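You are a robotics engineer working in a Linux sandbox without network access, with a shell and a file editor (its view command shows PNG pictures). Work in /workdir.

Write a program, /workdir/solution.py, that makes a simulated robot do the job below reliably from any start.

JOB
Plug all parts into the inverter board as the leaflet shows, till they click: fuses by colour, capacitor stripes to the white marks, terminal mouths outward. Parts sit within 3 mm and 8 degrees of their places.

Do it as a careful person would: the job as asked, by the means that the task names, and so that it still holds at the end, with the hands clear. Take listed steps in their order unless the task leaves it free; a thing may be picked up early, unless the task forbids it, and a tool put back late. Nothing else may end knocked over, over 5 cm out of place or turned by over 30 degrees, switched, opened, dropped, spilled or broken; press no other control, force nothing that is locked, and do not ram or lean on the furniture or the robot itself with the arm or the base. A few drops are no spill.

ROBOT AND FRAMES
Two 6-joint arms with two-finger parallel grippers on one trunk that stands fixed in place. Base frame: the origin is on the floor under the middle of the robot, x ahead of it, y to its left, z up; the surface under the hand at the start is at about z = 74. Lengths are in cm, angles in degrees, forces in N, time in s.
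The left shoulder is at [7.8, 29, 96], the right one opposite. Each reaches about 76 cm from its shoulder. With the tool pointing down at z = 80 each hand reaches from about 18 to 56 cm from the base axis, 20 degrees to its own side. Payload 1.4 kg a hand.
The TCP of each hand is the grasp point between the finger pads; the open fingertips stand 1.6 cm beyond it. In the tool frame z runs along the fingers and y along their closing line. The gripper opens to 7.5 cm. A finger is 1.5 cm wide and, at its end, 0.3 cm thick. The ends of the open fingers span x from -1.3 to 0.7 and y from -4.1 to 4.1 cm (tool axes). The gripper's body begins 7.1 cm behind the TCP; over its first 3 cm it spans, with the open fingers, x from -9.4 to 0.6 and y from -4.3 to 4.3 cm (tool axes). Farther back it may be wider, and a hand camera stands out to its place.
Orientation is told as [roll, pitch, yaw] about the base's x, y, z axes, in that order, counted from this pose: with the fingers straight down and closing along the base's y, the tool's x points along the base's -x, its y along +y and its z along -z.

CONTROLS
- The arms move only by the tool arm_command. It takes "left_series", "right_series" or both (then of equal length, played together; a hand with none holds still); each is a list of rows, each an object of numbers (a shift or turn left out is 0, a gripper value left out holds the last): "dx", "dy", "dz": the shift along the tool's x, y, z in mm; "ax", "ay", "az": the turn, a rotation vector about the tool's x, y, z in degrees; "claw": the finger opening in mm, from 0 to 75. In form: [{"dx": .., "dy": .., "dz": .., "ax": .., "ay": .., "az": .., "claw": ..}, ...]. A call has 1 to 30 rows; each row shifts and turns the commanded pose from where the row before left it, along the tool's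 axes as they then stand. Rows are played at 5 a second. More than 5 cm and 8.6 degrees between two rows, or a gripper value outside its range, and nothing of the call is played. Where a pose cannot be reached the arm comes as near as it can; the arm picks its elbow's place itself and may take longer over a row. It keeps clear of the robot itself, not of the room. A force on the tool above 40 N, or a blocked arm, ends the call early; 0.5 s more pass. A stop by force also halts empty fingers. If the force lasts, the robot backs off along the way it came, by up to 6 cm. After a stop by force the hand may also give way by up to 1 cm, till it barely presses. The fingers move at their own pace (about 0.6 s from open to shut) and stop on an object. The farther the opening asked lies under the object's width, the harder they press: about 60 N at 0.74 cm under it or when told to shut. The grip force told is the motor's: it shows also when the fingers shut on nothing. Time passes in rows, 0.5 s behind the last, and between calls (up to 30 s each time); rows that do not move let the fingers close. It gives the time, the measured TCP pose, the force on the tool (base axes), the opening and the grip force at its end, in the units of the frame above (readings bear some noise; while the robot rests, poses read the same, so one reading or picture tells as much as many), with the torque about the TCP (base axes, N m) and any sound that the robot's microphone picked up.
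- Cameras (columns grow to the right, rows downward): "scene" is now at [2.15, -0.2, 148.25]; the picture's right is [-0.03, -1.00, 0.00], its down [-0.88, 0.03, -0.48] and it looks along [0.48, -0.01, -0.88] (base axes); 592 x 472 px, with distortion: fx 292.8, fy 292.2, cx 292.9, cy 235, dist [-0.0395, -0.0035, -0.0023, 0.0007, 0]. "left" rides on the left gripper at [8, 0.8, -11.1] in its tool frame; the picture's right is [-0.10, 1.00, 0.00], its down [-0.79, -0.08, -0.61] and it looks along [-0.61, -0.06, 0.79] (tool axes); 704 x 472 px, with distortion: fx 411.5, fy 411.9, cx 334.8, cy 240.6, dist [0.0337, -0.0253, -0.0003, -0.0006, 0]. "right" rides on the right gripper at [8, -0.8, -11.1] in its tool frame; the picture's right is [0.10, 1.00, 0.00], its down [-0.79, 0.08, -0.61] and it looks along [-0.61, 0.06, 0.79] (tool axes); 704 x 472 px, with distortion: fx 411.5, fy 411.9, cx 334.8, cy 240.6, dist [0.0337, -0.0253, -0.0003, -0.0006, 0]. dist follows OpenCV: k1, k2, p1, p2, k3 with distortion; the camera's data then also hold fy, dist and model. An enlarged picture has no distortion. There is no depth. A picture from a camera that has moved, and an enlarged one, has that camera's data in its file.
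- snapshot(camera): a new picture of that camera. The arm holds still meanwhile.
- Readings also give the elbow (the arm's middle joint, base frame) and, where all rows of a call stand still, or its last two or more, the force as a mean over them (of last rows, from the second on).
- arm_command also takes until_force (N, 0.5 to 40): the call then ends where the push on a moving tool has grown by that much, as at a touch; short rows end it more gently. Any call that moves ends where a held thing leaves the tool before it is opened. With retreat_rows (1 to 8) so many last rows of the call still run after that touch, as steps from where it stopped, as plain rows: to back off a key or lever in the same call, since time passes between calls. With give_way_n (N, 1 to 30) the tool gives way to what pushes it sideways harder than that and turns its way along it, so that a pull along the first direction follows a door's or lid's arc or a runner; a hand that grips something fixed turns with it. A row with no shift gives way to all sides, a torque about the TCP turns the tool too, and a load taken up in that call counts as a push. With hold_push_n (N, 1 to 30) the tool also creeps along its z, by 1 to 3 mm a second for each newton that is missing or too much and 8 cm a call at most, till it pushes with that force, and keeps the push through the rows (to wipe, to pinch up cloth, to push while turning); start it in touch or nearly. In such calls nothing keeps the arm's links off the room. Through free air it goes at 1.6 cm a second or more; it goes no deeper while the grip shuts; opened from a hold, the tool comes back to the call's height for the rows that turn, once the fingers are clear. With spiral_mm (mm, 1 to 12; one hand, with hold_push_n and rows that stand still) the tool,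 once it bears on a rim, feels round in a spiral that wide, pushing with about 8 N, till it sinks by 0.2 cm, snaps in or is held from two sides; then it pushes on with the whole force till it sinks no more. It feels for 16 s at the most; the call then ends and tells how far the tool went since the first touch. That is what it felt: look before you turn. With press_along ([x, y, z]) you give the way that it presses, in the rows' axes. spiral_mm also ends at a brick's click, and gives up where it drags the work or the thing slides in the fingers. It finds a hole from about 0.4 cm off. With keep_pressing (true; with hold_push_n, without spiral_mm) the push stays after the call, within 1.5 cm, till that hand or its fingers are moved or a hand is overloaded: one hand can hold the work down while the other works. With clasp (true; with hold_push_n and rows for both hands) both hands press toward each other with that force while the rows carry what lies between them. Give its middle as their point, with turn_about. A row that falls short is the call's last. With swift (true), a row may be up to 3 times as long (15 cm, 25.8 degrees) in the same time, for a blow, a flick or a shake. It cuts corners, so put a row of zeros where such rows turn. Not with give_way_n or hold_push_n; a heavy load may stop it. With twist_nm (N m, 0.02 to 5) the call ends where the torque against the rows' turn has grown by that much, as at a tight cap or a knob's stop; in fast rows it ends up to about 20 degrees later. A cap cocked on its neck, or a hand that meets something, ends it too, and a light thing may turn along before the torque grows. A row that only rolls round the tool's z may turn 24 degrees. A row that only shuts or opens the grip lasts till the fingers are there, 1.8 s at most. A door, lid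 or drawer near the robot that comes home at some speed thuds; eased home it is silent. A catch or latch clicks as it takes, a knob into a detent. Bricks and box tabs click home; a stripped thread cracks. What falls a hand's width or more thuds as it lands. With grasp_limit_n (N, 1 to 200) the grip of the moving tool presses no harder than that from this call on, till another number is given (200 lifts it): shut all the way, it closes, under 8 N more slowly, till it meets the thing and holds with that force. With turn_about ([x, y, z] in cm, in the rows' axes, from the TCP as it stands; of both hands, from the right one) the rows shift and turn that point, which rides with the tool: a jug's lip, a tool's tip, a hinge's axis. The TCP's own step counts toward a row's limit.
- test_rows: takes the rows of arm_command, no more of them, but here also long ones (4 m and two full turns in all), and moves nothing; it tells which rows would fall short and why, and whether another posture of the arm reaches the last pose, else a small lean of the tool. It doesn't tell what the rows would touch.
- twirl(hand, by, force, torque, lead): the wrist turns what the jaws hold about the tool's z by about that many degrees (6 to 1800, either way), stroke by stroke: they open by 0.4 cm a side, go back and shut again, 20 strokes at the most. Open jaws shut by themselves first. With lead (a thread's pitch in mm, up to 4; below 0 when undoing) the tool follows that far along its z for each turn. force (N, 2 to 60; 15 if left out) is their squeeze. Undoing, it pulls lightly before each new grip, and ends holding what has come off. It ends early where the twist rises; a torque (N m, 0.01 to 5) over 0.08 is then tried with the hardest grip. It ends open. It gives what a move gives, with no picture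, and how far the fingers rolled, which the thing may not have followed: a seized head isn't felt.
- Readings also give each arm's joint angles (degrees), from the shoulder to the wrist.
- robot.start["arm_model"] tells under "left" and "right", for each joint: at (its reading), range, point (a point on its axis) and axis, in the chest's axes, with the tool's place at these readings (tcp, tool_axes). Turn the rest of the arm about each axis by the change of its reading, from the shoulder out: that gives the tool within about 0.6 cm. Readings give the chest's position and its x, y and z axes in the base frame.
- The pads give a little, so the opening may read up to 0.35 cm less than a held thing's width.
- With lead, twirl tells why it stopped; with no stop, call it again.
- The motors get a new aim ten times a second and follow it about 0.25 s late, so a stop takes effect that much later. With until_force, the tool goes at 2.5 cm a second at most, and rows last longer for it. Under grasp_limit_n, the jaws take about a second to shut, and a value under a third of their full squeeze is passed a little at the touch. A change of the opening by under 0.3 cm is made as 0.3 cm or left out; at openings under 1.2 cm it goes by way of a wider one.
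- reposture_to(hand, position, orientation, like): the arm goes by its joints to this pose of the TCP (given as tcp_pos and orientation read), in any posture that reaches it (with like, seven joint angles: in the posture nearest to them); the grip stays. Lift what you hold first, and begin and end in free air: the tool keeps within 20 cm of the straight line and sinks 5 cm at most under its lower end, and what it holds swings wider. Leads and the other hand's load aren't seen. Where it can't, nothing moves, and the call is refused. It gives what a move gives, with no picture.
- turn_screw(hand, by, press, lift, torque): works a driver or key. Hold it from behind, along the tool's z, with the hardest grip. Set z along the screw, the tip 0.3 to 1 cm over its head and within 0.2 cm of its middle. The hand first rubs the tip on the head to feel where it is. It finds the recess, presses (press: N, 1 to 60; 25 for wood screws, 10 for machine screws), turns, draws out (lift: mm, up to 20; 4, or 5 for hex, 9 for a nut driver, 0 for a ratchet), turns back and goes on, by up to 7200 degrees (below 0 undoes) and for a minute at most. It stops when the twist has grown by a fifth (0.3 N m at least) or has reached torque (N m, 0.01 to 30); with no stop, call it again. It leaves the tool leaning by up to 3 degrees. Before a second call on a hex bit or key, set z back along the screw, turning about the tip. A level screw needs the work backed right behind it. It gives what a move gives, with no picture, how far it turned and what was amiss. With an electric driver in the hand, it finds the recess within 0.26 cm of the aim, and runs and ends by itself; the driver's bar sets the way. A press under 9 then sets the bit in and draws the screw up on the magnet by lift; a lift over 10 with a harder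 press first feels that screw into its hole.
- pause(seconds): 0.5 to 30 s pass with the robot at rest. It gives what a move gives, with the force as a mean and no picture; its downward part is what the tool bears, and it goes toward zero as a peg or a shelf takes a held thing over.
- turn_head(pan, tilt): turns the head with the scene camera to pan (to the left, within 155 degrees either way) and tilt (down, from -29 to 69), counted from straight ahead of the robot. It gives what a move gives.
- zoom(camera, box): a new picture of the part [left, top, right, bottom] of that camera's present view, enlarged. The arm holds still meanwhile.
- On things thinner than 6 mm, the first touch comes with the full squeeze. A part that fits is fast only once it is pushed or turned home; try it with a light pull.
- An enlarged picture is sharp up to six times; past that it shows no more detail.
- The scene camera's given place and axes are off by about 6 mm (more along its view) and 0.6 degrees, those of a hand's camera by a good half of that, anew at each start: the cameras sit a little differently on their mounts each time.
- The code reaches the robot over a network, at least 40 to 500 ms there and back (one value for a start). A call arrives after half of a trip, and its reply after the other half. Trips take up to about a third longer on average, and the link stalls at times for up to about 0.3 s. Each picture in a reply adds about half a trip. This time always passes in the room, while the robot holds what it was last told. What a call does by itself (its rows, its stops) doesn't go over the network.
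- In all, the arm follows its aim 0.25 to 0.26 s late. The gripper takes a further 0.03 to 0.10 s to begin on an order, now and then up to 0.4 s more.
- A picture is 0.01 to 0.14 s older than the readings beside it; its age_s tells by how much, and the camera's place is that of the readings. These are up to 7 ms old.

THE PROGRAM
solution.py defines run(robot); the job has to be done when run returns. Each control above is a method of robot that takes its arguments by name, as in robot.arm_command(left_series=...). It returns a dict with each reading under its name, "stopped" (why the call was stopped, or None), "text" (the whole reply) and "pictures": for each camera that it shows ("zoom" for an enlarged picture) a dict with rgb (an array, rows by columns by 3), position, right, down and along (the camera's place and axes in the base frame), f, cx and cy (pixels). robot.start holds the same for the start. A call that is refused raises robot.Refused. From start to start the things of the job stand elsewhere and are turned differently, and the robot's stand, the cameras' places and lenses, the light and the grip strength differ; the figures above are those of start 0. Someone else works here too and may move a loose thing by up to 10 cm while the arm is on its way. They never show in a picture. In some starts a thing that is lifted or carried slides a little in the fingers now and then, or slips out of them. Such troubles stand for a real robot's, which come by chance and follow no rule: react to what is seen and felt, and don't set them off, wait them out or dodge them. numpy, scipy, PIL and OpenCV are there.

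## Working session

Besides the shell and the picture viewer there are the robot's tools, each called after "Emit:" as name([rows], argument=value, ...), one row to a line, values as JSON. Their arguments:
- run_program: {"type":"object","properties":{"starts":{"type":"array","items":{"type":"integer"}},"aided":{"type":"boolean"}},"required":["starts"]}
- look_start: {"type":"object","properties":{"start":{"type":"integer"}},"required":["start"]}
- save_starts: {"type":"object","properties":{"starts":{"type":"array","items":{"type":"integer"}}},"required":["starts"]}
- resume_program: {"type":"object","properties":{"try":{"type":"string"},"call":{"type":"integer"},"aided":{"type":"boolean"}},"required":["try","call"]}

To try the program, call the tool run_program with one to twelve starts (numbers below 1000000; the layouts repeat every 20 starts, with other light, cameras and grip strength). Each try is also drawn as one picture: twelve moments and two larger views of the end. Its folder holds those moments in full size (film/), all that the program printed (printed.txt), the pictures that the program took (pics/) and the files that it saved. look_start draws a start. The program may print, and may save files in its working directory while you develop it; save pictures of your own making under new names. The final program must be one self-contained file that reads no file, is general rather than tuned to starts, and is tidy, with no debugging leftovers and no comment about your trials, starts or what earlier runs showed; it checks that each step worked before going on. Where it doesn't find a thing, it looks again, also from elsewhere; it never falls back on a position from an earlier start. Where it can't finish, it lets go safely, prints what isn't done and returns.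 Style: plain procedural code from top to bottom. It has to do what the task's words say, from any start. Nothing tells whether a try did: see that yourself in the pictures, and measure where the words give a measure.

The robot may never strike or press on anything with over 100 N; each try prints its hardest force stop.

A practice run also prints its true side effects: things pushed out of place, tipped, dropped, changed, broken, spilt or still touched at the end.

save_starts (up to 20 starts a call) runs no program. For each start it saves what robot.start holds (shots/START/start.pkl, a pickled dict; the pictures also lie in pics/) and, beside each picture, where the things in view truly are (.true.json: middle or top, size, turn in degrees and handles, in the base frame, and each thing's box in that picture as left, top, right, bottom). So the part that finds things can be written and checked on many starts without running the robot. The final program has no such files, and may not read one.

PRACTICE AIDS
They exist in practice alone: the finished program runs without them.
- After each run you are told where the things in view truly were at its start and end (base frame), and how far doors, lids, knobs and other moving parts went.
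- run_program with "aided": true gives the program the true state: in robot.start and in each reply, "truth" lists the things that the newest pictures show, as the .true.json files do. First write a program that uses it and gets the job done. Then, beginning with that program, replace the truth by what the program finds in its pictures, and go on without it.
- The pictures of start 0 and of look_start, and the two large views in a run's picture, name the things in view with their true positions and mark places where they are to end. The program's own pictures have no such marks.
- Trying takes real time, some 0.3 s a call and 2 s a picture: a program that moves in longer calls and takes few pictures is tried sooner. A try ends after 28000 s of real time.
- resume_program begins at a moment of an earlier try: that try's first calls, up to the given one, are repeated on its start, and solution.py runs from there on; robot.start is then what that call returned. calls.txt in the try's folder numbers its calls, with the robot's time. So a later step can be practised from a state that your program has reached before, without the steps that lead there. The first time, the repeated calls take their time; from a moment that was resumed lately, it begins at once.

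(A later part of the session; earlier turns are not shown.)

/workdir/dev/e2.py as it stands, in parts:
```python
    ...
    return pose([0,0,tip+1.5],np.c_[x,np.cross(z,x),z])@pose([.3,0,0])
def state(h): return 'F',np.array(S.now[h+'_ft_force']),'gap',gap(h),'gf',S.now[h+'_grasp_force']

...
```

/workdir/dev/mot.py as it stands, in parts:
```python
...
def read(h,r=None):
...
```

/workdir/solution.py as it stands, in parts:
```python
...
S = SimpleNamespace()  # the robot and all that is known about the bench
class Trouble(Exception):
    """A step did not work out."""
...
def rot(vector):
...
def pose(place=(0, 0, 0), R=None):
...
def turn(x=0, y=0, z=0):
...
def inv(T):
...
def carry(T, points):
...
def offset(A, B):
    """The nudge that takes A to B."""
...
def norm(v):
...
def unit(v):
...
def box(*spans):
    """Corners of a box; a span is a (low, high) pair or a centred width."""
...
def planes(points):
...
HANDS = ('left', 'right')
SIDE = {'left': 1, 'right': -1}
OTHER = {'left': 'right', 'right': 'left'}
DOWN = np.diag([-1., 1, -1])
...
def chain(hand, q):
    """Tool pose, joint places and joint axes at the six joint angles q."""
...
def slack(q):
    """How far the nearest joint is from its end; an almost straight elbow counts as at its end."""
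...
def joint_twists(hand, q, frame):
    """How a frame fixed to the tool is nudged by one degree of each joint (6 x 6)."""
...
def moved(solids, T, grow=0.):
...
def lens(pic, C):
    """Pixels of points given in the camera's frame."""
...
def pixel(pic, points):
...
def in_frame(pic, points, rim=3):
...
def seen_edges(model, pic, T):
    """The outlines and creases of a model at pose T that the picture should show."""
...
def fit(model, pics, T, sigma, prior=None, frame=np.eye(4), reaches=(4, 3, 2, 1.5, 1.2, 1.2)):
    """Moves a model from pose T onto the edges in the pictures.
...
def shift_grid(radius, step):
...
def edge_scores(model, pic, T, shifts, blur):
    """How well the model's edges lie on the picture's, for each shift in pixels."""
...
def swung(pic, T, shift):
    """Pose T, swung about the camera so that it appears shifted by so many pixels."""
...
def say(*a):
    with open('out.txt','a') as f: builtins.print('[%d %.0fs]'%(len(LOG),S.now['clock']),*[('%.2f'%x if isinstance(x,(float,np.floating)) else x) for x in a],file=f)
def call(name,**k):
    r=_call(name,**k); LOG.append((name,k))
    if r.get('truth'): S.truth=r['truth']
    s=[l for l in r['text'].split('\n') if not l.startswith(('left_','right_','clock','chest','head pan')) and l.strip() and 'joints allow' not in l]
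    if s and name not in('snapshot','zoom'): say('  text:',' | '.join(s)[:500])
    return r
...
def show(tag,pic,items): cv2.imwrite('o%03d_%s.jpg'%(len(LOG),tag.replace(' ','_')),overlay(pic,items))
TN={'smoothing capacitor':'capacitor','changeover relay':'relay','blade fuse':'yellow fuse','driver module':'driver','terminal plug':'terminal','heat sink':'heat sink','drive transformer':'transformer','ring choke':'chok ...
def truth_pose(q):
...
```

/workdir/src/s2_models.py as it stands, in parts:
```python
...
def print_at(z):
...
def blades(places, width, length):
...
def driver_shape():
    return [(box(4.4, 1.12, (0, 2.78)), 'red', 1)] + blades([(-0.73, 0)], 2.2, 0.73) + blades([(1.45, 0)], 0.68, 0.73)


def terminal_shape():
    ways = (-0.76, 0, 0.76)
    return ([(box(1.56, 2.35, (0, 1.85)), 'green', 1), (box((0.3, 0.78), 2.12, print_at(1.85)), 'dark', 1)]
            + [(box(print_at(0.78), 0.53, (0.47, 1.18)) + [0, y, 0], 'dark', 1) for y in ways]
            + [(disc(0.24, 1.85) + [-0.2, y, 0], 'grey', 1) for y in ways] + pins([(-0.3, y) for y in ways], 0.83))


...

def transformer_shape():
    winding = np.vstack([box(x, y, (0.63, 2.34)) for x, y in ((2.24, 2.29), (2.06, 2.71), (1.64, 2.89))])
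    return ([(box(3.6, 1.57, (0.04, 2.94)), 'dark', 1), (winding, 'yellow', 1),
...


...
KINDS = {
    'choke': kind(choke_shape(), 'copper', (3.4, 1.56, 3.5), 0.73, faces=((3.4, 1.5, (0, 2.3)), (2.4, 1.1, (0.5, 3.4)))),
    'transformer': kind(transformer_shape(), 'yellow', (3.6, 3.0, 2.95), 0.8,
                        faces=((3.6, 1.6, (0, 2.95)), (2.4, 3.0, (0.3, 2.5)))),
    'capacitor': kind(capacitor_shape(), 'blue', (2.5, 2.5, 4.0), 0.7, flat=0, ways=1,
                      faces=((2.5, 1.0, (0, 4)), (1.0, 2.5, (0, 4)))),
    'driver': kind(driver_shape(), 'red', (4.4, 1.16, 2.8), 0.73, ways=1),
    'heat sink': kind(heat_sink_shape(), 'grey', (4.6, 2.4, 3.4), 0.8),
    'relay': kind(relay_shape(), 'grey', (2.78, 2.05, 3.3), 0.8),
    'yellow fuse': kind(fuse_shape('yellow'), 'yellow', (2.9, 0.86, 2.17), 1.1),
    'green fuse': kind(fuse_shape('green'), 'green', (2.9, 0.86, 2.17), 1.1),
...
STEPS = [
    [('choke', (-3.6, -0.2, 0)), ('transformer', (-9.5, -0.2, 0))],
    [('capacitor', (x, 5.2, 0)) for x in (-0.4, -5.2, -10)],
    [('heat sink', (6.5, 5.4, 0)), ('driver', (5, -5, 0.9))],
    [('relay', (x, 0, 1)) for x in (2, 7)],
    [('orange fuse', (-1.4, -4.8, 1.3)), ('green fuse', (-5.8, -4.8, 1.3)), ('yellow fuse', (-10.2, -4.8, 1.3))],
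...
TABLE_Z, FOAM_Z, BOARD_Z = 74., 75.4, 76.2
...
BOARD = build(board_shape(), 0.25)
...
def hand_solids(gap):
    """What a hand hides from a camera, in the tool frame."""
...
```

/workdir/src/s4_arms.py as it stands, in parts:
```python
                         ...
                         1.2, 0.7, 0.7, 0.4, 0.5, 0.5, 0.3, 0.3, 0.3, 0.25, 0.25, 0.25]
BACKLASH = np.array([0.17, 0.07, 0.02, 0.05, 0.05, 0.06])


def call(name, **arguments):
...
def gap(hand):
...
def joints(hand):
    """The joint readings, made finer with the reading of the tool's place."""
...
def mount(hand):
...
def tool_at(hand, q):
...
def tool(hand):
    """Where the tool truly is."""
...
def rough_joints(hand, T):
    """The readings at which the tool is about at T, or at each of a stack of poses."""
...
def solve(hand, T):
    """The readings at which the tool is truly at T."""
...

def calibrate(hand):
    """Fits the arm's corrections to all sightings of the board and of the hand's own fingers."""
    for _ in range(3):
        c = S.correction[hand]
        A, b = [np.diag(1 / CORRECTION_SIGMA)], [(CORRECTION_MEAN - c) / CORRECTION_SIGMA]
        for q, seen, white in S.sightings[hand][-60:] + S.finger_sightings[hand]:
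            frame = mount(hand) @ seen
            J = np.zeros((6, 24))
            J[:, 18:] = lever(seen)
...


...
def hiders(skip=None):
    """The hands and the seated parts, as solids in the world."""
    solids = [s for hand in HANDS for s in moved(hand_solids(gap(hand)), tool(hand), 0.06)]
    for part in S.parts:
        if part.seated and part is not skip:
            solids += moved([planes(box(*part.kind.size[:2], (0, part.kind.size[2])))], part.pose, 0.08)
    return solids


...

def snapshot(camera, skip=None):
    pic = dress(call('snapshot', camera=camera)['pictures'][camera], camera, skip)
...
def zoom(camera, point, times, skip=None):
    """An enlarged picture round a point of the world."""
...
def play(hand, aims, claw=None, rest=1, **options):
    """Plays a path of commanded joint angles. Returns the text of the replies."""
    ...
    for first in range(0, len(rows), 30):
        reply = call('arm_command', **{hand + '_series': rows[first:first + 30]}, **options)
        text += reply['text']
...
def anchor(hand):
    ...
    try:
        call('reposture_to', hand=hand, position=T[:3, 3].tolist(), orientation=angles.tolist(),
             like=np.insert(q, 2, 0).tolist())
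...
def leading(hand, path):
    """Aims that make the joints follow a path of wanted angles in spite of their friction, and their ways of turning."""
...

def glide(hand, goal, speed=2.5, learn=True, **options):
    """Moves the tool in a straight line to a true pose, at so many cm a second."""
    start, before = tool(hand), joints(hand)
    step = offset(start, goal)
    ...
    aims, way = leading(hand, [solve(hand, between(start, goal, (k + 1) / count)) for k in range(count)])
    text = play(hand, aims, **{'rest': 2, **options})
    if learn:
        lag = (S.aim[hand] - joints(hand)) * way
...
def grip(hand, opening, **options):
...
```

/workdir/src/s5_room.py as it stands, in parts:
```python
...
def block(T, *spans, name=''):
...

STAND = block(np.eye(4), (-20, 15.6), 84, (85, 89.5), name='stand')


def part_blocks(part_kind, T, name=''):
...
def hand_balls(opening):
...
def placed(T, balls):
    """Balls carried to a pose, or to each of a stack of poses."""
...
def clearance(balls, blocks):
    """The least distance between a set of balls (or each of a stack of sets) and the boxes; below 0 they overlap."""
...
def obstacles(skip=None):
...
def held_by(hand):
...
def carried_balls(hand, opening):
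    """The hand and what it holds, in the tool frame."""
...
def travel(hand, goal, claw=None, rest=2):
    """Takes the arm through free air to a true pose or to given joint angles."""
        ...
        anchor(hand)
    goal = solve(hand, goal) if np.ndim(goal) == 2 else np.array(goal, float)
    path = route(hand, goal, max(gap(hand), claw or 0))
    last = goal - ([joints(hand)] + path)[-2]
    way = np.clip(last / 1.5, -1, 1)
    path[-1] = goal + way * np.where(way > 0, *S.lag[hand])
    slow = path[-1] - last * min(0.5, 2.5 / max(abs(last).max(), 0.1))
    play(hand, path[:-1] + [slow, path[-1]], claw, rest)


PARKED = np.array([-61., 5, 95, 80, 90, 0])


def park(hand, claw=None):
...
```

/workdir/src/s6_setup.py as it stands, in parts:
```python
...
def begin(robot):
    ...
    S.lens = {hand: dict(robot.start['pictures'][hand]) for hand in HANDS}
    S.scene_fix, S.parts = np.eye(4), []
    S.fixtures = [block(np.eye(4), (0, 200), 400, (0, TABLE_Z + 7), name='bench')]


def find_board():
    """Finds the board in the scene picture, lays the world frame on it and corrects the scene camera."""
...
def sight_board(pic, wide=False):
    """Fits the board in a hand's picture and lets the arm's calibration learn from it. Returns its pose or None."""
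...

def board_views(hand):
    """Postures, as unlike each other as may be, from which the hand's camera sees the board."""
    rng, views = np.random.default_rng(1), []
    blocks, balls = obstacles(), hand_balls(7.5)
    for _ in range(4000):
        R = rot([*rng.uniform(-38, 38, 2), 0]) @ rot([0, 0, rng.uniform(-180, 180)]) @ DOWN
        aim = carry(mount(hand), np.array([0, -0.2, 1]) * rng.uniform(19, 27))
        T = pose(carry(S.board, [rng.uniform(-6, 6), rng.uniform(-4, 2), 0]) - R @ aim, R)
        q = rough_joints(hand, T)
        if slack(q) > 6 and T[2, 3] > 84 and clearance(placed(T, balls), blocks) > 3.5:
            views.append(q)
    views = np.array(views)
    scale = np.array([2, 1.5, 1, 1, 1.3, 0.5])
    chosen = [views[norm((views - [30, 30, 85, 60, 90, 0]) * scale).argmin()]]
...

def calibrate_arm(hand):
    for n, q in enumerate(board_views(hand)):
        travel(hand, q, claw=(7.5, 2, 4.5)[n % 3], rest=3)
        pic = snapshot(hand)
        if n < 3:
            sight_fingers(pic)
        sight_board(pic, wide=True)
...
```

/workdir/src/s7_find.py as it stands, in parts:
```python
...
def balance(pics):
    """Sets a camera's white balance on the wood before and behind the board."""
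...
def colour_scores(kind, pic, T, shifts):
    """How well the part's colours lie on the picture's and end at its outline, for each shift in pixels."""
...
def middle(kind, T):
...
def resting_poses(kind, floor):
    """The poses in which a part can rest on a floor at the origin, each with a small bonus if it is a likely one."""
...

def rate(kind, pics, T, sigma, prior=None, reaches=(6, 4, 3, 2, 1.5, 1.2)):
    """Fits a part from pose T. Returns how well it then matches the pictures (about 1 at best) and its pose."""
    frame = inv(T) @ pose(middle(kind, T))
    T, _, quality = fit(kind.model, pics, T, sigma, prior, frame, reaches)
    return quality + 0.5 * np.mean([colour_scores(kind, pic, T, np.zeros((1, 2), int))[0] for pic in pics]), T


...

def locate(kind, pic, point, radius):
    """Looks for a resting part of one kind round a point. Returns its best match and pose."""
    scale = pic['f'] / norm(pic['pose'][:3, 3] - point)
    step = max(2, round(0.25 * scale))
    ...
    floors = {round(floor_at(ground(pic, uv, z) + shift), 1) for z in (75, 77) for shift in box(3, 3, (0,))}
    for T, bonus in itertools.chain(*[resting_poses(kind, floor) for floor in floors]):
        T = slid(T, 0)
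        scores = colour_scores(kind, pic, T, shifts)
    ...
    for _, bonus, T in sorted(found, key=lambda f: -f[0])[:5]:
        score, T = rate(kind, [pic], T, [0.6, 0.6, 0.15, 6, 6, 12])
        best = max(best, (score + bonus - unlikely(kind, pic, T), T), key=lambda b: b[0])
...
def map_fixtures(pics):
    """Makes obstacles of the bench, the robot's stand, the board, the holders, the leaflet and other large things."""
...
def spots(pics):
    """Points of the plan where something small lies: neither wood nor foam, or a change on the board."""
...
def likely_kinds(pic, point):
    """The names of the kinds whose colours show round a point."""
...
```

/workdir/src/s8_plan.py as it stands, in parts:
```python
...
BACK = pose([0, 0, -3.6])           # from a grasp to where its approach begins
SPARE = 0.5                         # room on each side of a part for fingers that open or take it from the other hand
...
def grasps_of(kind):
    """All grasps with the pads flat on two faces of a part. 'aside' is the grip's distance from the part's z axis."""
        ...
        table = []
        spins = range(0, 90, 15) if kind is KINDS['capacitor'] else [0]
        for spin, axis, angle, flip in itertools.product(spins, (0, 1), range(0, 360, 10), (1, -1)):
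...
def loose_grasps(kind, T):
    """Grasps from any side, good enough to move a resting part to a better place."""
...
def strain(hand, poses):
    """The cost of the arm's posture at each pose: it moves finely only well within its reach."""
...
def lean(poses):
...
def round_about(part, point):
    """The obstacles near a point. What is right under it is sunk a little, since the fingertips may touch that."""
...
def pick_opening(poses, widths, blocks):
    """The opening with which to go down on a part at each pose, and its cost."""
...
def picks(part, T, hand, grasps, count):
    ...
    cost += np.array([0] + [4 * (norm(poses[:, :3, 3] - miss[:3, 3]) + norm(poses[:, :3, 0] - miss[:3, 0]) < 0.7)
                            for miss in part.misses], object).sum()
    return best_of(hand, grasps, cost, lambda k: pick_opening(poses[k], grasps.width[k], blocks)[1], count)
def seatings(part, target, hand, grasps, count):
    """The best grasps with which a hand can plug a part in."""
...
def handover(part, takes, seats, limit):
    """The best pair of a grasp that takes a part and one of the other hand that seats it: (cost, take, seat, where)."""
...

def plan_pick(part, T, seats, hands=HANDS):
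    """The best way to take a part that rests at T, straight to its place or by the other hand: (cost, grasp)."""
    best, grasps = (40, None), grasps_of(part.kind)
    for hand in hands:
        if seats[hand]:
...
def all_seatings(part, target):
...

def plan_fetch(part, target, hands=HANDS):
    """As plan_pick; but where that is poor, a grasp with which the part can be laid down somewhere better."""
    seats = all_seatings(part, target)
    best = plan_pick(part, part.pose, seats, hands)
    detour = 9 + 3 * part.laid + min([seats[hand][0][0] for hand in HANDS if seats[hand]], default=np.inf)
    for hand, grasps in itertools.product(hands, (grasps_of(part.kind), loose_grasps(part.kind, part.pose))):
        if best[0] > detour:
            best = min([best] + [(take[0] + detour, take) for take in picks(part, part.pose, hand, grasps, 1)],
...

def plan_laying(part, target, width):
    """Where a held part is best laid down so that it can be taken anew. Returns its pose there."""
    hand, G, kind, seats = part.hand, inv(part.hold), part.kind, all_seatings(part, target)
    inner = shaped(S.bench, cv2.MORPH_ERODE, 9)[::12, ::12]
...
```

View /workdir/tmp/m.png

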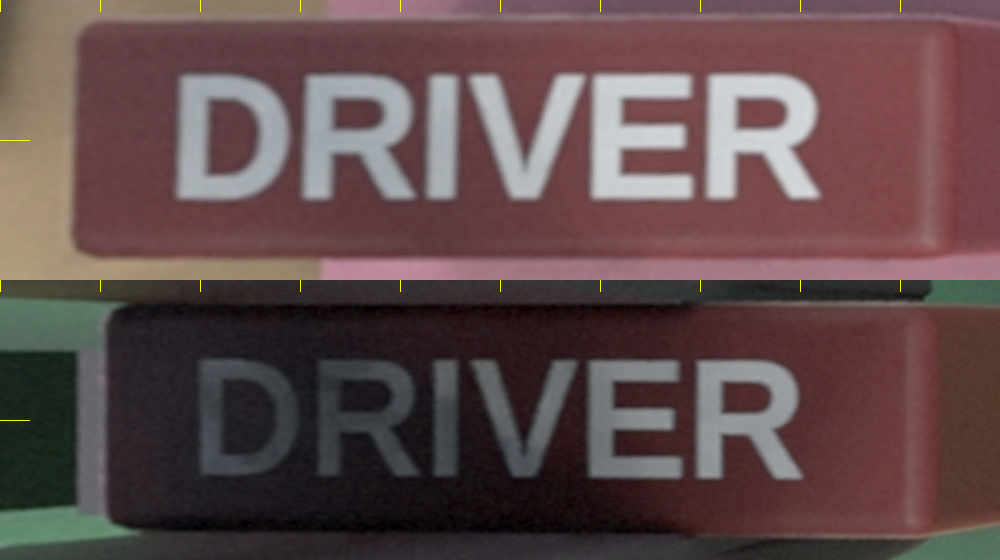

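```bash
cd /workdir; cp -r src tmp/src_v0; python3 - <<'E'
import re
def sub(f,a,b):
    s=open(f).read(); assert s.count(a)==1,(f,a,s.count(a)); open(f,'w').write(s.replace(a,b))
sub('src/s2_models.py',"""    return [(box(4.4, 1.12, (0, 2.78)), 'red', 1)] + blades([(-0.73, 0)], 2.2, 0.73) + blades([(1.45, 0)], 0.68, 0.73)
""","""    letters = [box(0.15, 0.63, print_at(2.79)) + [x, 0.01, 0] for x in (-1.555, -0.93, -0.3, 0.515, 1.1)]
    letters += [box((0.59, 0.95), 0.11, print_at(2.79)) + [0, y, 0] for y in (-0.25, 0.02, 0.27)]
    return ([(box(4.34, 1.16, (0.03, 2.77)), 'red', 1)] + [(stroke, 'white', 1) for stroke in letters]
            + blades([(-0.73, 0)], 2.2, 0.73) + blades([(1.45, 0)], 0.68, 0.73))
""")
sub('src/s4_arms.py',"""    \"\"\"The hands and the seated parts, as solids in the world.\"\"\"
    solids = [s for hand in HANDS for s in moved(hand_solids(gap(hand)), tool(hand), 0.06)]
    for part in S.parts:
        if part.seated and part is not skip:
            solids += moved([planes(box(*part.kind.size[:2], (0, part.kind.size[2])))], part.pose, 0.08)
    return solids
""","""    \"\"\"The hands, the fixtures and the parts that are held or seated, as solids in the world.\"\"\"
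    solids = [s for hand in HANDS for s in moved(hand_solids(gap(hand)), tool(hand), 0.06)]
    solids += [planes(carry(T, box(*(2 * half - 0.1)))) for T, half, name in S.fixtures
               if name in ('stand', 'holder', 'base', 'board', 'socket')]
    for part in S.parts:
        if (part.seated or part.hand) and part is not skip:
            T = tool(part.hand) @ part.hold if part.hand else part.pose
            solids += moved([planes(box(*part.kind.size[:2], (0, part.kind.size[2])))], T, 0.08)
    return solids
""")
sub('src/s4_arms.py',"""def glide(hand, goal, speed=2.5, learn=True, **options):
    \"\"\"Moves the tool in a straight line to a true pose, at so many cm a second.\"\"\"
""","""def thrust(hand, point, force):
    \"\"\"How far the aims have to lead the soft joints to press straight down on a point with that force.\"\"\"
    arms = np.degrees(joint_twists(hand, joints(hand), inv(tool(hand)) @ pose(point))[2]) / 100
    return np.degrees(-force * arms / STIFFNESS)


def glide(hand, goal, speed=2.5, learn=True, push=None, **options):
    \"\"\"Moves the tool in a straight line to a true pose, at so many cm a second, and then adds a thrust, if any.\"\"\"
""")
sub('src/s4_arms.py',"""    text = play(hand, aims, **{'rest': 2, **options})
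""","""    if push is not None:
        aims += [aims[-1] + push * share for share in (0, 0.33, 0.67, 1)]
    text = play(hand, aims, **{'rest': 2, **options})
""")
sub('src/s4_arms.py',"BACKLASH = np.array([0.17, 0.07, 0.02, 0.05, 0.05, 0.06])\n","BACKLASH = np.array([0.17, 0.07, 0.02, 0.05, 0.05, 0.06])\nSTIFFNESS = np.array([80, 80, 80, 10, 10, 10])  # N m per radian\n")
sub('src/s5_room.py',"""    goal = solve(hand, goal) if np.ndim(goal) == 2 else np.array(goal, float)
""","""    goal = solve(hand, goal) if np.ndim(goal) == 2 else np.array(goal, float)
    if slack(goal) < -1:
        raise Trouble('the %s arm does not reach that far' % hand)
""")
sub('src/s5_room.py',"""    play(hand, path[:-1] + [slow, path[-1]], claw, rest)
""","""    play(hand, path[:-1] + [slow, path[-1]], claw, rest)
    if rest and abs(joints(hand) - goal).max() > 4:
        S.adrift[hand] = True
        raise Trouble('the %s arm did not arrive' % hand)
""")
sub('src/s6_setup.py',"""    S.scene_fix, S.parts = np.eye(4), []
    S.fixtures = [block(np.eye(4), (0, 200), 400, (0, TABLE_Z + 7), name='bench')]
""","""    S.scene_fix, S.balance = np.eye(4), {}
    S.fixtures = [UNKNOWN, STAND]
    S.parts = [SimpleNamespace(name=name, kind=KINDS[name], pose=None, hand=None, hold=None, firm=False, seated=False,
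                               laid=0) for name, _ in itertools.chain(*STEPS)]
    S.misses, S.refuted = [], []
""")
sub('src/s5_room.py',"STAND = block(np.eye(4), (-20, 15.6), 84, (85, 89.5), name='stand')\n","STAND = block(np.eye(4), (-20, 15.6), 84, (85, 89.5), name='stand')\nUNKNOWN = block(np.eye(4), (0, 200), 400, (0, TABLE_Z + 6), name='all that may stand on the bench')\n")
sub('src/s6_setup.py',"""def board_views(hand):
    \"\"\"Postures, as unlike each other as may be, from which the hand's camera sees the board.\"\"\"
    rng, views = np.random.default_rng(1), []
    blocks, balls = obstacles(), hand_balls(7.5)
    for _ in range(4000):
        R = rot([*rng.uniform(-38, 38, 2), 0]) @ rot([0, 0, rng.uniform(-180, 180)]) @ DOWN
        aim = carry(mount(hand), np.array([0, -0.2, 1]) * rng.uniform(19, 27))
        T = pose(carry(S.board, [rng.uniform(-6, 6), rng.uniform(-4, 2), 0]) - R @ aim, R)
        q = rough_joints(hand, T)
        if slack(q) > 6 and T[2, 3] > 84 and clearance(placed(T, balls), blocks) > 3.5:
            views.append(q)
    views = np.array(views)
""","""def viewpoints(hand, point, distances):
    \"\"\"Postures in which the hand's camera looks at the place round a point.\"\"\"
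    rng, views = np.random.default_rng(1), []
    blocks, balls = obstacles(), hand_balls(7.5)
    for _ in range(4000):
        R = rot([*rng.uniform(-38, 38, 2), 0]) @ rot([0, 0, rng.uniform(-180, 180)]) @ DOWN
        aim = carry(mount(hand), np.array([0, -0.2, 1]) * rng.uniform(*distances))
        T = pose(point + rng.uniform(-1, 1, 3) * [3, 6, 0] - R @ aim, R)
        q = rough_joints(hand, T)
        if slack(q) > 6 and clearance(placed(T, balls), blocks) > 3.5:
            views.append(q)
    return np.array(views)


def board_views(hand):
    \"\"\"Postures, as unlike each other as may be, from which the hand's camera sees the board.\"\"\"
    views = viewpoints(hand, carry(S.board, [0, -1, 0]), (19, 27))
""")
sub('src/s6_setup.py',"""def calibrate_arm(hand):
    for n, q in enumerate(board_views(hand)):
        travel(hand, q, claw=(7.5, 2, 4.5)[n % 3], rest=3)
        pic = snapshot(hand)
""","""def calibrate_arm(hand):
    pics = []
    for n, q in enumerate(board_views(hand)):
        travel(hand, q, claw=(7.5, 2, 4.5)[n % 3], rest=3)
        pic = snapshot(hand)
""")
sub('src/s6_setup.py',"""        calibrate(hand)
    if len(S.sightings[hand]) < 4:
        raise Trouble('the %s camera does not find the board' % hand)
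""","""        calibrate(hand)
        pics.append(dress(pic, hand, None))
    if len(S.sightings[hand]) < 4:
        raise Trouble('the %s camera does not find the board' % hand)
    balance(pics)
    park(hand)
""")
sub('src/s7_find.py','''def rate(kind, pics, T, sigma, prior=None, reaches=(6, 4, 3, 2, 1.5, 1.2)):
    """Fits a part from pose T. Returns how well it then matches the pictures (about 1 at best) and its pose."""
    frame = inv(T) @ pose(middle(kind, T))
    T, _, quality = fit(kind.model, pics, T, sigma, prior, frame, reaches)
    return quality + 0.5 * np.mean([colour_scores(kind, pic, T, np.zeros((1, 2), int))[0] for pic in pics]), T
''','''def rate(kind, pic, T, sigma, prior=None, axes=None, reaches=(6, 4, 3, 2, 1.5, 1.2)):
    """Fits a part from pose T. Returns how well it then matches the picture (about 1 at best) and its pose."""
    frame = inv(T) @ pose(middle(kind, T), axes)
    T, _, quality = fit(kind.model, [pic], T, sigma, prior, frame, reaches)
    return quality + 0.5 * colour_scores(kind, pic, T, np.zeros((1, 2), int))[0], T
''')
sub('src/s7_find.py','''def locate(kind, pic, point, radius):
    """Looks for a resting part of one kind round a point. Returns its best match and pose."""
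''','''def locate(kind, pic, point, radius, known=None):
    """Looks for a resting part round a point, first of all as it was known to lie. Returns its match and pose."""
''')
sub('src/s7_find.py',"""    for T, bonus in itertools.chain(*[resting_poses(kind, floor) for floor in floors]):
""","""    guesses = [[] if known is None else [(known, 0.08)]] + [resting_poses(kind, floor) for floor in floors]
    for T, bonus in itertools.chain(*guesses):
""")
sub('src/s7_find.py',"rate(kind, [pic], T, [0.6","rate(kind, pic, T, [0.6")
sub('src/s8_plan.py',"for miss in part.misses], object)","for miss in S.misses], object)")
sub('src/s8_plan.py','''def plan_fetch(part, target, hands=HANDS):
    """As plan_pick; but where that is poor, a grasp with which the part can be laid down somewhere better."""
    seats = all_seatings(part, target)
    best = plan_pick(part, part.pose, seats, hands)
    detour = 9 + 3 * part.laid + min([seats[hand][0][0] for hand in HANDS if seats[hand]], default=np.inf)
    for hand, grasps in itertools.product(hands, (grasps_of(part.kind), loose_grasps(part.kind, part.pose))):
''','''def detour_cost(part, seats):
    """The cost of laying a part down and taking it anew."""
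    return 9 + 3 * part.laid + min([seats[hand][0][0] for hand in HANDS if seats[hand]], default=np.inf)


def plan_fetch(part, seats):
    """As plan_pick; but where that is poor, a grasp with which the part can be laid down somewhere better."""
    best, detour = plan_pick(part, part.pose, seats), detour_cost(part, seats)
    for hand, grasps in itertools.product(HANDS, (grasps_of(part.kind), loose_grasps(part.kind, part.pose))):
''')
sub('src/s8_plan.py',"def plan_pick(part, T, seats, hands=HANDS):","def plan_pick(part, T, seats):")
s=open('src/s8_plan.py').read().replace("    for hand in hands:","    for hand in HANDS:"); open('src/s8_plan.py','w').write(s)
sub('src/s8_plan.py',"def plan_laying(part, target, width):","def plan_laying(part, seats, width):")
sub('src/s8_plan.py',"hand, G, kind, seats = part.hand, inv(part.hold), part.kind, all_seatings(part, target)","hand, G, kind = part.hand, inv(part.hold), part.kind")
E
cat > src/s9a_track.py <<'E'


# ---------------------------------------------------------------- keeping track of the loose parts

def loose_parts():
    return [part for part in S.parts if not part.seated and part.hand is None]


def missing():
    return {part.name for part in loose_parts() if part.pose is None}


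def unclaimed(point, distance):
    return all(norm((middle(part.kind, part.pose) - point)[:2]) > distance
               for part in loose_parts() if part.pose is not None)


def matches_at(pic, point, names, radius):
    """(match, pose, name) for each kind round a point; less where a close look has not found that kind."""
    matches = []
    for name in sorted(names):
        score, T = locate(KINDS[name], pic, point, radius)
        if T is not None:
            doubts = sum(n == name and norm(p - middle(KINDS[name], T)) < 2 for n, p in S.refuted)
            matches.append((score - 0.12 * doubts, T, name))
    return matches


def adopt(matches, least):
    """Gives the best matches to the parts that are missing."""
    for score, T, name in sorted(matches, key=lambda m: -m[0]):
        if score > least and name in missing() and unclaimed(middle(KINDS[name], T), 1.6):
            next(part for part in loose_parts() if part.name == name and part.pose is None).pose = T
            say('  found', name, score, middle(KINDS[name], T), 'up', T[2, :3], 'yaw', yaw_of(T))  #dev


def scene_tiles():
    for hand in HANDS:
        park(hand)
    snapshot('scene')
    return [zoom('scene', np.array([x, y, 75]), 2.8) for x in (32, 62) for y in (27, -22)]


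def matches_on_board(pic):
    points = carry(S.board, box(np.arange(-14, 15, 3.5), np.arange(-8.75, 9, 3.5), (1,)))
    return [match for point in points if in_frame(pic, point)
            for match in matches_at(pic, point, missing() & set(likely_kinds(pic, point)), 2.5)]


def matches_from_hand(point):
    """Looks down on the place round a point with the camera of a free hand."""
    for hand in sorted(HANDS, key=lambda h: -SIDE[h] * point[1]):
        views = [] if held_by(hand) else viewpoints(hand, point, (27, 34))
        if len(views):
            park(OTHER[hand])
            travel(hand, min(views, key=lambda q: (tool_at(hand, q) @ mount(hand))[2, 2]), claw=7.5)
            pic = snapshot(hand)
            return matches_on_board(pic) + [
                match for spot in spots([pic]) if unclaimed(spot, 2)
                for match in matches_at(pic, spot, missing() & set(likely_kinds(pic, spot)), 2)]
    return []


def survey():
    """Finds all loose parts anew: with the scene camera, and what that does not show with the hands' cameras."""
    tiles, matches = scene_tiles(), []
    for part in loose_parts():
        part.pose = None
    for point in spots(tiles):
        tile = min(tiles, key=lambda pic: abs(pixel(pic, point) / pic['rgb'].shape[1::-1] - 0.5).max())
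        names = missing() & set(likely_kinds(tile, point))
        if names:
            matches += matches_at(zoom('scene', point, 6), point, names, 1.8)
    adopt(matches, 0.7)
    if missing():
        say('  missing', missing())  #dev
        matches += matches_on_board(zoom('scene', S.board[:3, 3], 4))
        adopt(matches, 0.7)
    S.fixtures.append(UNKNOWN)
    for x, y in ((24, 0), (24, -28), (24, 28), (42, 0), (54, -26), (54, 26), (56, 0)):
        if missing():
            try:
                matches += matches_from_hand(np.array([x, y, TABLE_Z]))
            except Trouble:
                continue
            adopt(matches, 0.7)
    S.fixtures.pop()
    adopt(matches, 0.5)
    say('  survey done; missing', missing())  #dev


def examine(part, hand):
    """Takes a close look at a resting part. Returns whether it lies much as it was known to."""
    known, kind = part.pose, part.kind
    pic = snapshot(hand)
    score, T = locate(kind, pic, middle(kind, known), 2, known)
    if T is not None: show('examine', pic, [(kind.model, T)], middle(kind, T)); say('  examine', part.name, score, offset(known, T))  #dev
    if score < 0.62:
        S.refuted.append((part.name, middle(kind, known)))
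        part.pose = None
        raise Trouble('the %s is not where it was' % part.name)
    part.pose = T
    return norm(offset(known, T)[3:]) < 16


# ---------------------------------------------------------------- keeping track of a held part
# 'hold' is the part's pose in the tool frame; 'firm' tells that a picture has confirmed it.

def squared(kind, hold):
    """The pose that a part takes when the fingers close on it: centred between them and flat against them."""
    across = hold[1, :3].copy()
    if kind is KINDS['capacitor'] and abs(across[2]) < 0.7:
        across[2] = 0
    else:
        across *= abs(across) == abs(across).max()
    swing = np.cross(hold[:3, :3] @ unit(across), [0, 1, 0])
    centre = middle(kind, hold)
    return pose(centre * [1, 0, 1], rot(np.degrees(swing / np.sinc(np.arcsin(norm(swing)) / np.pi)))) @ pose(-centre) @ hold


def other_ways(kind):
    """Turns of a part about its own axis that are easily mistaken for each other."""
    angles = range(30, 360, 30) if kind is KINDS['capacitor'] else [180] * (kind.ways == 1)
    return [turn(z=angle) for angle in angles]


def spotted(kind, pic, guesses, radius, keep):
    """The best few of the guessed poses, each shifted by up to so many cm to where the picture shows the part."""
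    scale = pic['f'] / norm(pic['pose'][:3, 3] - middle(kind, guesses[0]))
    step = max(2, round(0.12 * scale))
    shifts, found = shift_grid(radius * scale, step), []
    for T in guesses:
        scores = colour_scores(kind, pic, T, shifts) + edge_scores(kind.model, pic, T, shifts, step / 2)
        found.append((scores.max(), swung(pic, T, shifts[scores.argmax()])))
    return [T for _, T in sorted(found, key=lambda f: -f[0])[:keep]]


def check_grip(part):
    if gap(part.hand) < 0.35:
        part.hand = part.pose = None
        raise Trouble('the %s has slipped out' % part.name)


def look_held(part, pic=None):
    """Finds how a part lies in the fingers: as it was believed to, unless it has clearly slid or is turned."""
    check_grip(part)
    kind, A = part.kind, tool(part.hand)
    pic = dict(pic or snapshot(part.hand), hiders=hiders(part))
    roll = 8 if kind is KINDS['capacitor'] else 0

    def refit(hold, shift, tilt):
        T = A @ squared(kind, hold)
        sigma = np.array([shift, 0.07, shift, 0.6, tilt, 0.6]) + np.r_[0, 0, 0, roll * abs(hold[:3, 2])]
        score, T = rate(kind, pic, T, sigma, axes=A[:3, :3])
        return score, inv(A) @ T

    score, hold = refit(part.hold, 0.12, 1.2)
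    centre = middle(kind, part.hold)
    guesses = [A @ pose(centre, rot([0, tilt, 0])) @ pose(-centre) @ part.hold @ way
               for tilt in range(-32, 33, 8) for way in [np.eye(4)] + other_ways(kind)]
    rival = max([refit(inv(A) @ T, 0.4, 6) for T in spotted(kind, pic, guesses, 1, 5)], key=lambda r: r[0])
    say('  held', part.name, 'gap', gap(part.hand), score, offset(part.hold, hold), 'rival', rival[0], offset(hold, rival[1]))  #dev
    if rival[0] > score + 0.07:
        score, hold = rival
    part.hold, part.firm = hold, score > 0.55
    show('held', pic, [(kind.model, A @ hold)], middle(kind, A @ hold))  #dev
E
cat > src/s9b_skills.py <<'E'


# ---------------------------------------------------------------- taking, passing on and laying down

def back_off(hand, opening):
    """Opens the fingers and draws them back along their own axis."""
    grip(hand, opening)
    glide(hand, tool(hand) @ BACK, speed=5, learn=False, rest=0)


def close_in(hand, goal):
    """Brings the open fingers to a pose along their own axis. Returns whether they got there."""
    if norm(offset(goal @ BACK, tool(hand)) * [1, 1, 0.2, 0.05, 0.05, 0.05]) > 0.15:
        glide(hand, goal @ BACK)
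    for _ in range(2):
        glide(hand, goal, speed=3, learn=False)
        miss = norm(offset(goal, tool(hand))[:3])
        say('  close_in', offset(goal, tool(hand)), forces(hand))  #dev
        if not 0.25 < miss < 1:
            break
    return miss < 0.55


def pick(part, take):
    """Takes a resting part, unless a close look shows that it calls for another grasp."""
    _, hand, G, width = take

    def opening():
        return pick_opening((part.pose @ G)[None], np.array([width]), round_about(part, middle(part.kind, part.pose)))

    park(OTHER[hand])
    travel(hand, part.pose @ G @ BACK, claw=opening()[0][0], rest=3)
    if not examine(part, hand):
        return
    goal = part.pose @ G
    if not np.isfinite(opening()[1] + strain(hand, goal) + strain(hand, goal @ BACK)):
        return
    S.misses.append(goal)
    if close_in(hand, goal):
        grip(hand, 0)
    say('  gripped', gap(hand), 'of', width)  #dev
    if not 0.35 < gap(hand) < width + 0.3:
        back_off(hand, width + 1.5)
        raise Trouble('the grip on the %s missed' % part.name)
    part.hand, part.hold = hand, squared(part.kind, inv(tool(hand)) @ part.pose)
    glide(hand, pose([0, 0, 1.5]) @ tool(hand) @ pose([0, 0, -1.5 * (lean(goal) < 15)]), speed=3, learn=False)
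    look_held(part)
    S.misses.pop()


def hand_over(part, seat, where):
    """Passes a part to the other hand, which takes it with the given grasp."""
    giver, kind, (_, taker, G, width) = part.hand, part.kind, seat
    travel(giver, where @ inv(part.hold), rest=3)
    look_held(part)
    T = tool(giver) @ part.hold
    if not part.firm or norm(offset(where, T)[3:]) > 12:
        return
    travel(taker, T @ G @ BACK, claw=width + 2 * SPARE, rest=3)
    pic = snapshot(taker, part)
    score, seen = rate(kind, pic, spotted(kind, pic, [T], 1.2, 1)[0], [0.3] * 3 + [1.5] * 3, prior=T)
    say('  taker sees', score, offset(T @ G, seen @ G), 'q', joints(giver), joints(taker)); show('taker', pic, [(kind.model, seen)], middle(kind, seen))  #dev
    T = seen if score > 0.5 else T
    if close_in(taker, T @ G):
        grip(taker, 0)
    say('  taken', gap(taker), 'of', width, forces(taker))  #dev
    if abs(gap(taker) - width + 0.08) > 0.3:
        back_off(taker, width + 2 * SPARE)
        part.firm = False
        raise Trouble('the %s hand missed the %s' % (taker, part.name))
    part.hand, part.hold = taker, squared(kind, inv(tool(taker)) @ T)
    back_off(giver, gap(giver) + 2 * SPARE + 0.1)
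    park(giver)
    look_held(part)


def lay_down(part, seats):
    hand, width = part.hand, gap(part.hand) + 0.1
    T = plan_laying(part, seats, width)
    say('  lay at', middle(part.kind, T), 'up', T[2, :3], 'lean', lean(T @ inv(part.hold)))  #dev
    goal = T @ inv(part.hold)
    park(OTHER[hand])
    travel(hand, pose([0, 0, 2.5]) @ goal)
    check_grip(part)
    glide(hand, pose([0, 0, -0.05]) @ goal, learn=False)
    part.hand, part.pose, part.laid = None, T, part.laid + 1
    back_off(hand, width + 2 * SPARE)


# ---------------------------------------------------------------- plugging in

HOVER = 2.2  # run-up of the pins, over which the joints take up their friction
ERRORS = box(*[np.arange(-0.36, 0.37, 0.04)] * 2)  # by how much the pictures may misplace the pins


def caught(miss, blur):
    """The chance that pins which are so far off find their holes."""
    return 1 / (1 + np.exp((norm(miss) - 0.11) / blur))


def sight_seat(part, target):
    """Looks at the board and the held part in one picture. Returns the part's place as the arm now has it."""
    pic = snapshot(part.hand)
    board = sight_board(pic)
    look_held(part, pic)
    if board is None: say('  NO BOARD')  #dev
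    return target if board is None else board @ inv(S.board) @ target


def plug(part, target):
    """Sets the pins down lightly, in other places till they sink in, and presses the part home."""
    hand, kind = part.hand, part.kind
    park(OTHER[hand])
    planned = part.hold
    travel(hand, pose([0, 0, kind.pin + HOVER]) @ target @ inv(part.hold), rest=3)
    seat = sight_seat(part, target)
    say('  seat', offset(target, seat), 'q', joints(hand), 'lean', lean(tool(hand)))  #dev
    unsure = unit(carry(inv(seat), (tool(hand) @ mount(hand))[:3, 3])[:2])
    belief = (1 + (ERRORS @ unsure / 0.11) ** 2 / 4 + (ERRORS @ [-unsure[1], unsure[0]] / 0.06) ** 2 / 4) ** -3
    drift = np.zeros(2)
    for attempt in range(14):
        if not part.firm or norm(offset(planned, part.hold) * [1, 1, 1, 0.05, 0.05, 0.05]) > 0.5:
            return
        aim = -ERRORS[(caught(ERRORS[:, None] - ERRORS, 0.04) @ belief).argmax()]
        above = seat @ pose([*(aim - drift), kind.pin]) @ inv(part.hold)
        glide(hand, pose([0, 0, -0.4]) @ above, learn=False, push=thrust(hand, (tool(hand) @ part.hold)[:3, 3], 4))
        place = offset(sight_seat(part, target), tool(hand) @ part.hold)
        say(' LAND', attempt, 'aim', aim, 'drift', drift, 'place', place, 'pin', kind.pin, 'read', offset(seat, tool(hand) @ part.hold)[:3], 'u', unsure, forces(hand))  #dev
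        if place[2] < kind.pin - 0.25 or caught(place[:2] + ERRORS, 0.02) @ belief > 0.15 * belief.sum():
            if press_home(part, target, place[2]):
                return
        belief *= 1 - 0.9 * caught(place[:2] + ERRORS, 0.02)
        drift += np.clip(place[:2] - aim, -0.3, 0.3) * (0.7 if attempt == 0 else 0.4)
        glide(hand, pose([0, 0, HOVER]) @ above, speed=5, learn=False)
    part.firm = False
    raise Trouble('the %s does not find its holes' % part.name)


def press_home(part, target, height):
    """Presses harder and harder while the part sinks. Lets go and returns True once it has clicked home."""
    hand, kind = part.hand, part.kind
    for force in (12, 22, 30):
        bottom = pose([0, 0, -min(height, 0.4)]) @ tool(hand)
        start, push = S.aim[hand], thrust(hand, (tool(hand) @ part.hold)[:3, 3], force)
        end = leading(hand, [solve(hand, bottom)])[0][-1] + push
        text = play(hand, [start + (end - start) * share for share in (0.25, 0.5, 0.75, 1)], rest=2)
        place = offset(sight_seat(part, target), tool(hand) @ part.hold)
        height = place[2]
        say(' PRESS', force, 'place', place, 'read', offset(target, tool(hand) @ part.hold)[:3], forces(hand), 'snap' in text)  #dev
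        if 'snap' in text:
            part.hand, part.pose, part.seated = None, target, True
            play(hand, [(S.aim[hand] + joints(hand)) / 2, joints(hand)], rest=0)
            back_off(hand, gap(hand) + 2 * SPARE)
            return True
        if height > kind.pin - 0.25:
            break
    play(hand, [joints(hand)], rest=0)
    return False


# ---------------------------------------------------------------- the job

def present_grasp(part):
    """The grasp with which a part is held, rated like the nearest of its kind's grasps."""
    table, G = grasps_of(part.kind), inv(part.hold)
    k = [norm(((table.pose - G)[:, :3] * [2, 2, 2, 1]).reshape(-1, 12)).argmin()]
    return SimpleNamespace(pose=G[None], width=table.width[k], cost=table.cost[k], aside=table.aside[k])


def pass_on(part, target, seats):
    """Plugs a held part in, or gives it to the other hand, or lays it down: whichever promises most."""
    hand, grasp, limit = part.hand, present_grasp(part), detour_cost(part, seats) + 3
    if not part.firm or norm(offset(part.hold, squared(part.kind, part.hold))[3:]) > 5:
        return lay_down(part, seats)
    direct = min([seat[0] for seat in seatings(part, target, hand, grasp, 1)] + [limit])
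    take = (grasp.cost[0], hand, grasp.pose[0], grasp.width[0])
    cost, _, seat, where = handover(part, [take], seats[OTHER[hand]], direct - 2 * (direct < limit))
    say('OPTIONS', part.name, hand, 'direct', direct, 'handover', cost if seat else None, 'limit', limit)  #dev
    if seat:
        hand_over(part, seat, where)
    elif direct < limit:
        plug(part, target)
    else:
        lay_down(part, seats)


def fetch(name, seats):
    """Takes the handiest loose part of a kind."""
    if name in missing():
        survey()
    plans = [(*plan_fetch(part, seats), part) for part in loose_parts() if part.name == name and part.pose is not None]
    cost, take, part = min(plans, key=lambda plan: plan[0], default=(0, None, None))
    if take is None:
        for part in loose_parts():
            part.pose = None if part.name == name else part.pose
        raise Trouble('no %s is within reach' % name)
    say('FETCH', name, take[1], 'cost', cost, 'at', middle(part.kind, part.pose), 'lean', lean(part.pose @ take[2]), 'w', take[3])  #dev
    pick(part, take)


def recover():
    """After trouble: notes what has left the fingers and lifts the hands off whatever they touch."""
    call('pause', seconds=1)
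    for hand in HANDS:
        part = held_by(hand)
        if part and gap(hand) < 0.35:
            part.hand = part.pose = None
        try:
            if clearance(placed(tool(hand), carried_balls(hand, gap(hand))), obstacles()) < 1:
                glide(hand, pose([0, 0, 2.5]) @ tool(hand), learn=False)
        except Trouble:
            pass


def fill(name, target):
    """Gets a part of that name into its place. Returns whether that worked."""
    seats = all_seatings(next(part for part in S.parts if part.name == name and not part.seated), target)
    for _ in range(24):
        checkpoint()  #dev
        part = held_by('left') or held_by('right')
        try:
            if part is None:
                fetch(name, seats)
            elif part.name != name:
                lay_down(part, {hand: [] for hand in HANDS})
            else:
                pass_on(part, target, seats)
        except Trouble as trouble:
            print('Trying again:', trouble)
            say('TROUBLE', trouble)  #dev
            recover()
        if any(part.seated and part.pose is target for part in S.parts):
            return True
    return False


def get_ready(robot):
    begin(robot)
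    for hand in HANDS:
        park(hand)
    call('turn_head', pan=0, tilt=58)
    find_board()
    balance([S.lens['scene']])
    map_fixtures(scene_tiles())
    S.fixtures.append(UNKNOWN)
    for hand in HANDS:
        calibrate_arm(hand)
    S.fixtures.pop()
    survey()


def run(robot):
    get_ready(robot)
    for name, slot in itertools.chain(*STEPS):
        if not fill(name, S.board @ pose(slot)):
            print('Not done:', name)
    for hand in HANDS:
        park(hand)
E
cat > build.py <<'E'
import sys,glob,re
src=''.join(open(f).read() for f in sorted(glob.glob('/workdir/src/s*.py')))
if len(sys.argv)==1: src=''.join(l for l in src.splitlines(True) if not l.rstrip().endswith('#dev'))
for f in sys.argv[1:]: src+=open(f).read()
open('/workdir/solution.py','w').write(src); compile(src,'solution.py','exec')
E
cat > dev/tail.py <<'E'


# ======== dev only
import pickle, time, builtins, traceback, os
np.set_printoptions(precision=2,suppress=True,linewidth=250)
LOG=[]; _call=call
def fmt(x):
    if isinstance(x,(float,np.floating)): return '%.2f'%x
    if isinstance(x,np.ndarray) and x.ndim==1: return '['+' '.join(('%.2f' if abs(v)<10 else '%.0f')%v for v in x).replace('-0.','-.').replace(' 0.',' .')+']'
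    return x
def say(*a):
    with open('out.txt','a') as f: builtins.print('[%d %.0fs]'%(len(LOG),S.now['clock']),*map(fmt,a),file=f)
def forces(h): return 'F=%s'%np.round(S.now[h+'_ft_force']).astype(int)
def yaw_of(T): return round(np.degrees(np.arctan2(*T[1::-1,0 if abs(T[2,0])<.7 else 2])))
def call(name,**k):
    r=_call(name,**k); LOG.append(name)
    if r.get('truth'): S.truth=r['truth']
    s=[l for l in r['text'].split('\n') if not l.startswith(('left_','right_','clock','chest','head pan')) and l.strip() and 'joints allow' not in l]
    if s and name not in('snapshot','zoom'): say('  text:',' | '.join(s)[:400])
    if name in('arm_command','reposture_to'):
        with open('moves.pkl','ab') as f: pickle.dump((len(LOG),{h:(joints(h),S.aim[h],gap(h),S.now[h+'_ft_force']) for h in HANDS},r['stopped']),f)
    return r
_dress=dress
def dress(pic,camera,skip):
    p=_dress(pic,camera,skip)
    d={k:v for k,v in p.items() if k not in('rgb','like','bare','log','hiders') and type(k)==str}
    pickle.dump((d,{h:(tool(h),gap(h)) for h in HANDS},[(q.name,q.pose,q.hand,q.hold,q.seated) for q in S.parts],getattr(S,'board',None),getattr(S,'truth',None),dict(S.balance),list(S.fixtures)),open('p%04d.pkl'%len(LOG),'wb'))
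    return p
def checkpoint():
    d={k:v for k,v in vars(S).items() if k not in('robot','now','lens','parts')}
    d['parts']=[{k:v for k,v in vars(q).items() if k!='kind'} for q in S.parts]
    d['lens']={c:{k:(v[:,:,:0] if k=='rgb' else v) for k,v in p.items() if k not in('like','bare','log') and type(k)==str} for c,p in S.lens.items()}
    d['bench'],d['taken']=np.packbits(S.bench),np.packbits(S.taken); d['clock']=S.now['clock']
    pickle.dump(d,open('c%04d.pkl'%len(LOG),'wb'))
def restore(f):
    d=pickle.load(open(f,'rb')); vars(S).update(d)
    S.parts=[SimpleNamespace(kind=KINDS[q['name']],**q) for q in d['parts']]
    S.bench,S.taken=(np.unpackbits(d[k]).reshape(380,600)>0 for k in('bench','taken'))
def overlay(pic,items,k=1,gamma=0.8):
    im=cv2.resize((255*(pic['rgb'][:,:,::-1]/255.)**gamma).astype(np.uint8),None,fx=k,fy=k,interpolation=cv2.INTER_CUBIC)
    for model,T in items:
        E=seen_edges(model,pic,T)
        for u,v in (pixel(pic,carry(T,E[:,:3]))+.5)*k-.5: cv2.circle(im,(int(u*16),int(v*16)),10,(0,0,255),-1,cv2.LINE_AA,4)
    return im
def crop(pic,items,point,k=2,size=400):
    im=overlay(pic,items,k); u,v=np.clip(pixel(pic,point)*k-size/2,0,np.array(im.shape[1::-1])-size).astype(int)
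    return im[v:v+size,u:u+size]
def show(tag,pic,items,point): cv2.imwrite('o%04d_%s.jpg'%(len(LOG),tag.replace(' ','_')),crop(pic,items,point))
TN={'smoothing capacitor':'capacitor','changeover relay':'relay','blade fuse':'yellow fuse','driver module':'driver','terminal plug':'terminal','heat sink':'heat sink','drive transformer':'transformer','ring choke':'choke'}
def truth_pose(q):
    k=KINDS[TN[q['name']]]; R=rot([0,0,q['yaw']])
    if q['tilt']>40: R=R@(rot([0,-q['tilt'],0]) if k.flat==0 else rot([q['tilt'],0,0]))
    return pose(q['centre'],R)@pose([0,0,-(k.size[2]-k.pin)/2])
E
cat > dev/f1.py <<'E'
_run=run
def run(robot):
    t0=time.time(); _fill=fill
    def limited(name,target):
        if S.now['clock']>900: return False
        r=_fill(name,target); say('=====',name,r,'real %.0f'%(time.time()-t0)); return r
    globals()['fill']=limited
    try: _run(robot)
    except Exception: say(traceback.format_exc())
E
python3 build.py dev/tail.py dev/f1.py && export OMP_NUM_THREADS=1 && python3 -c "
import solution"
```

```text
(no output)
```

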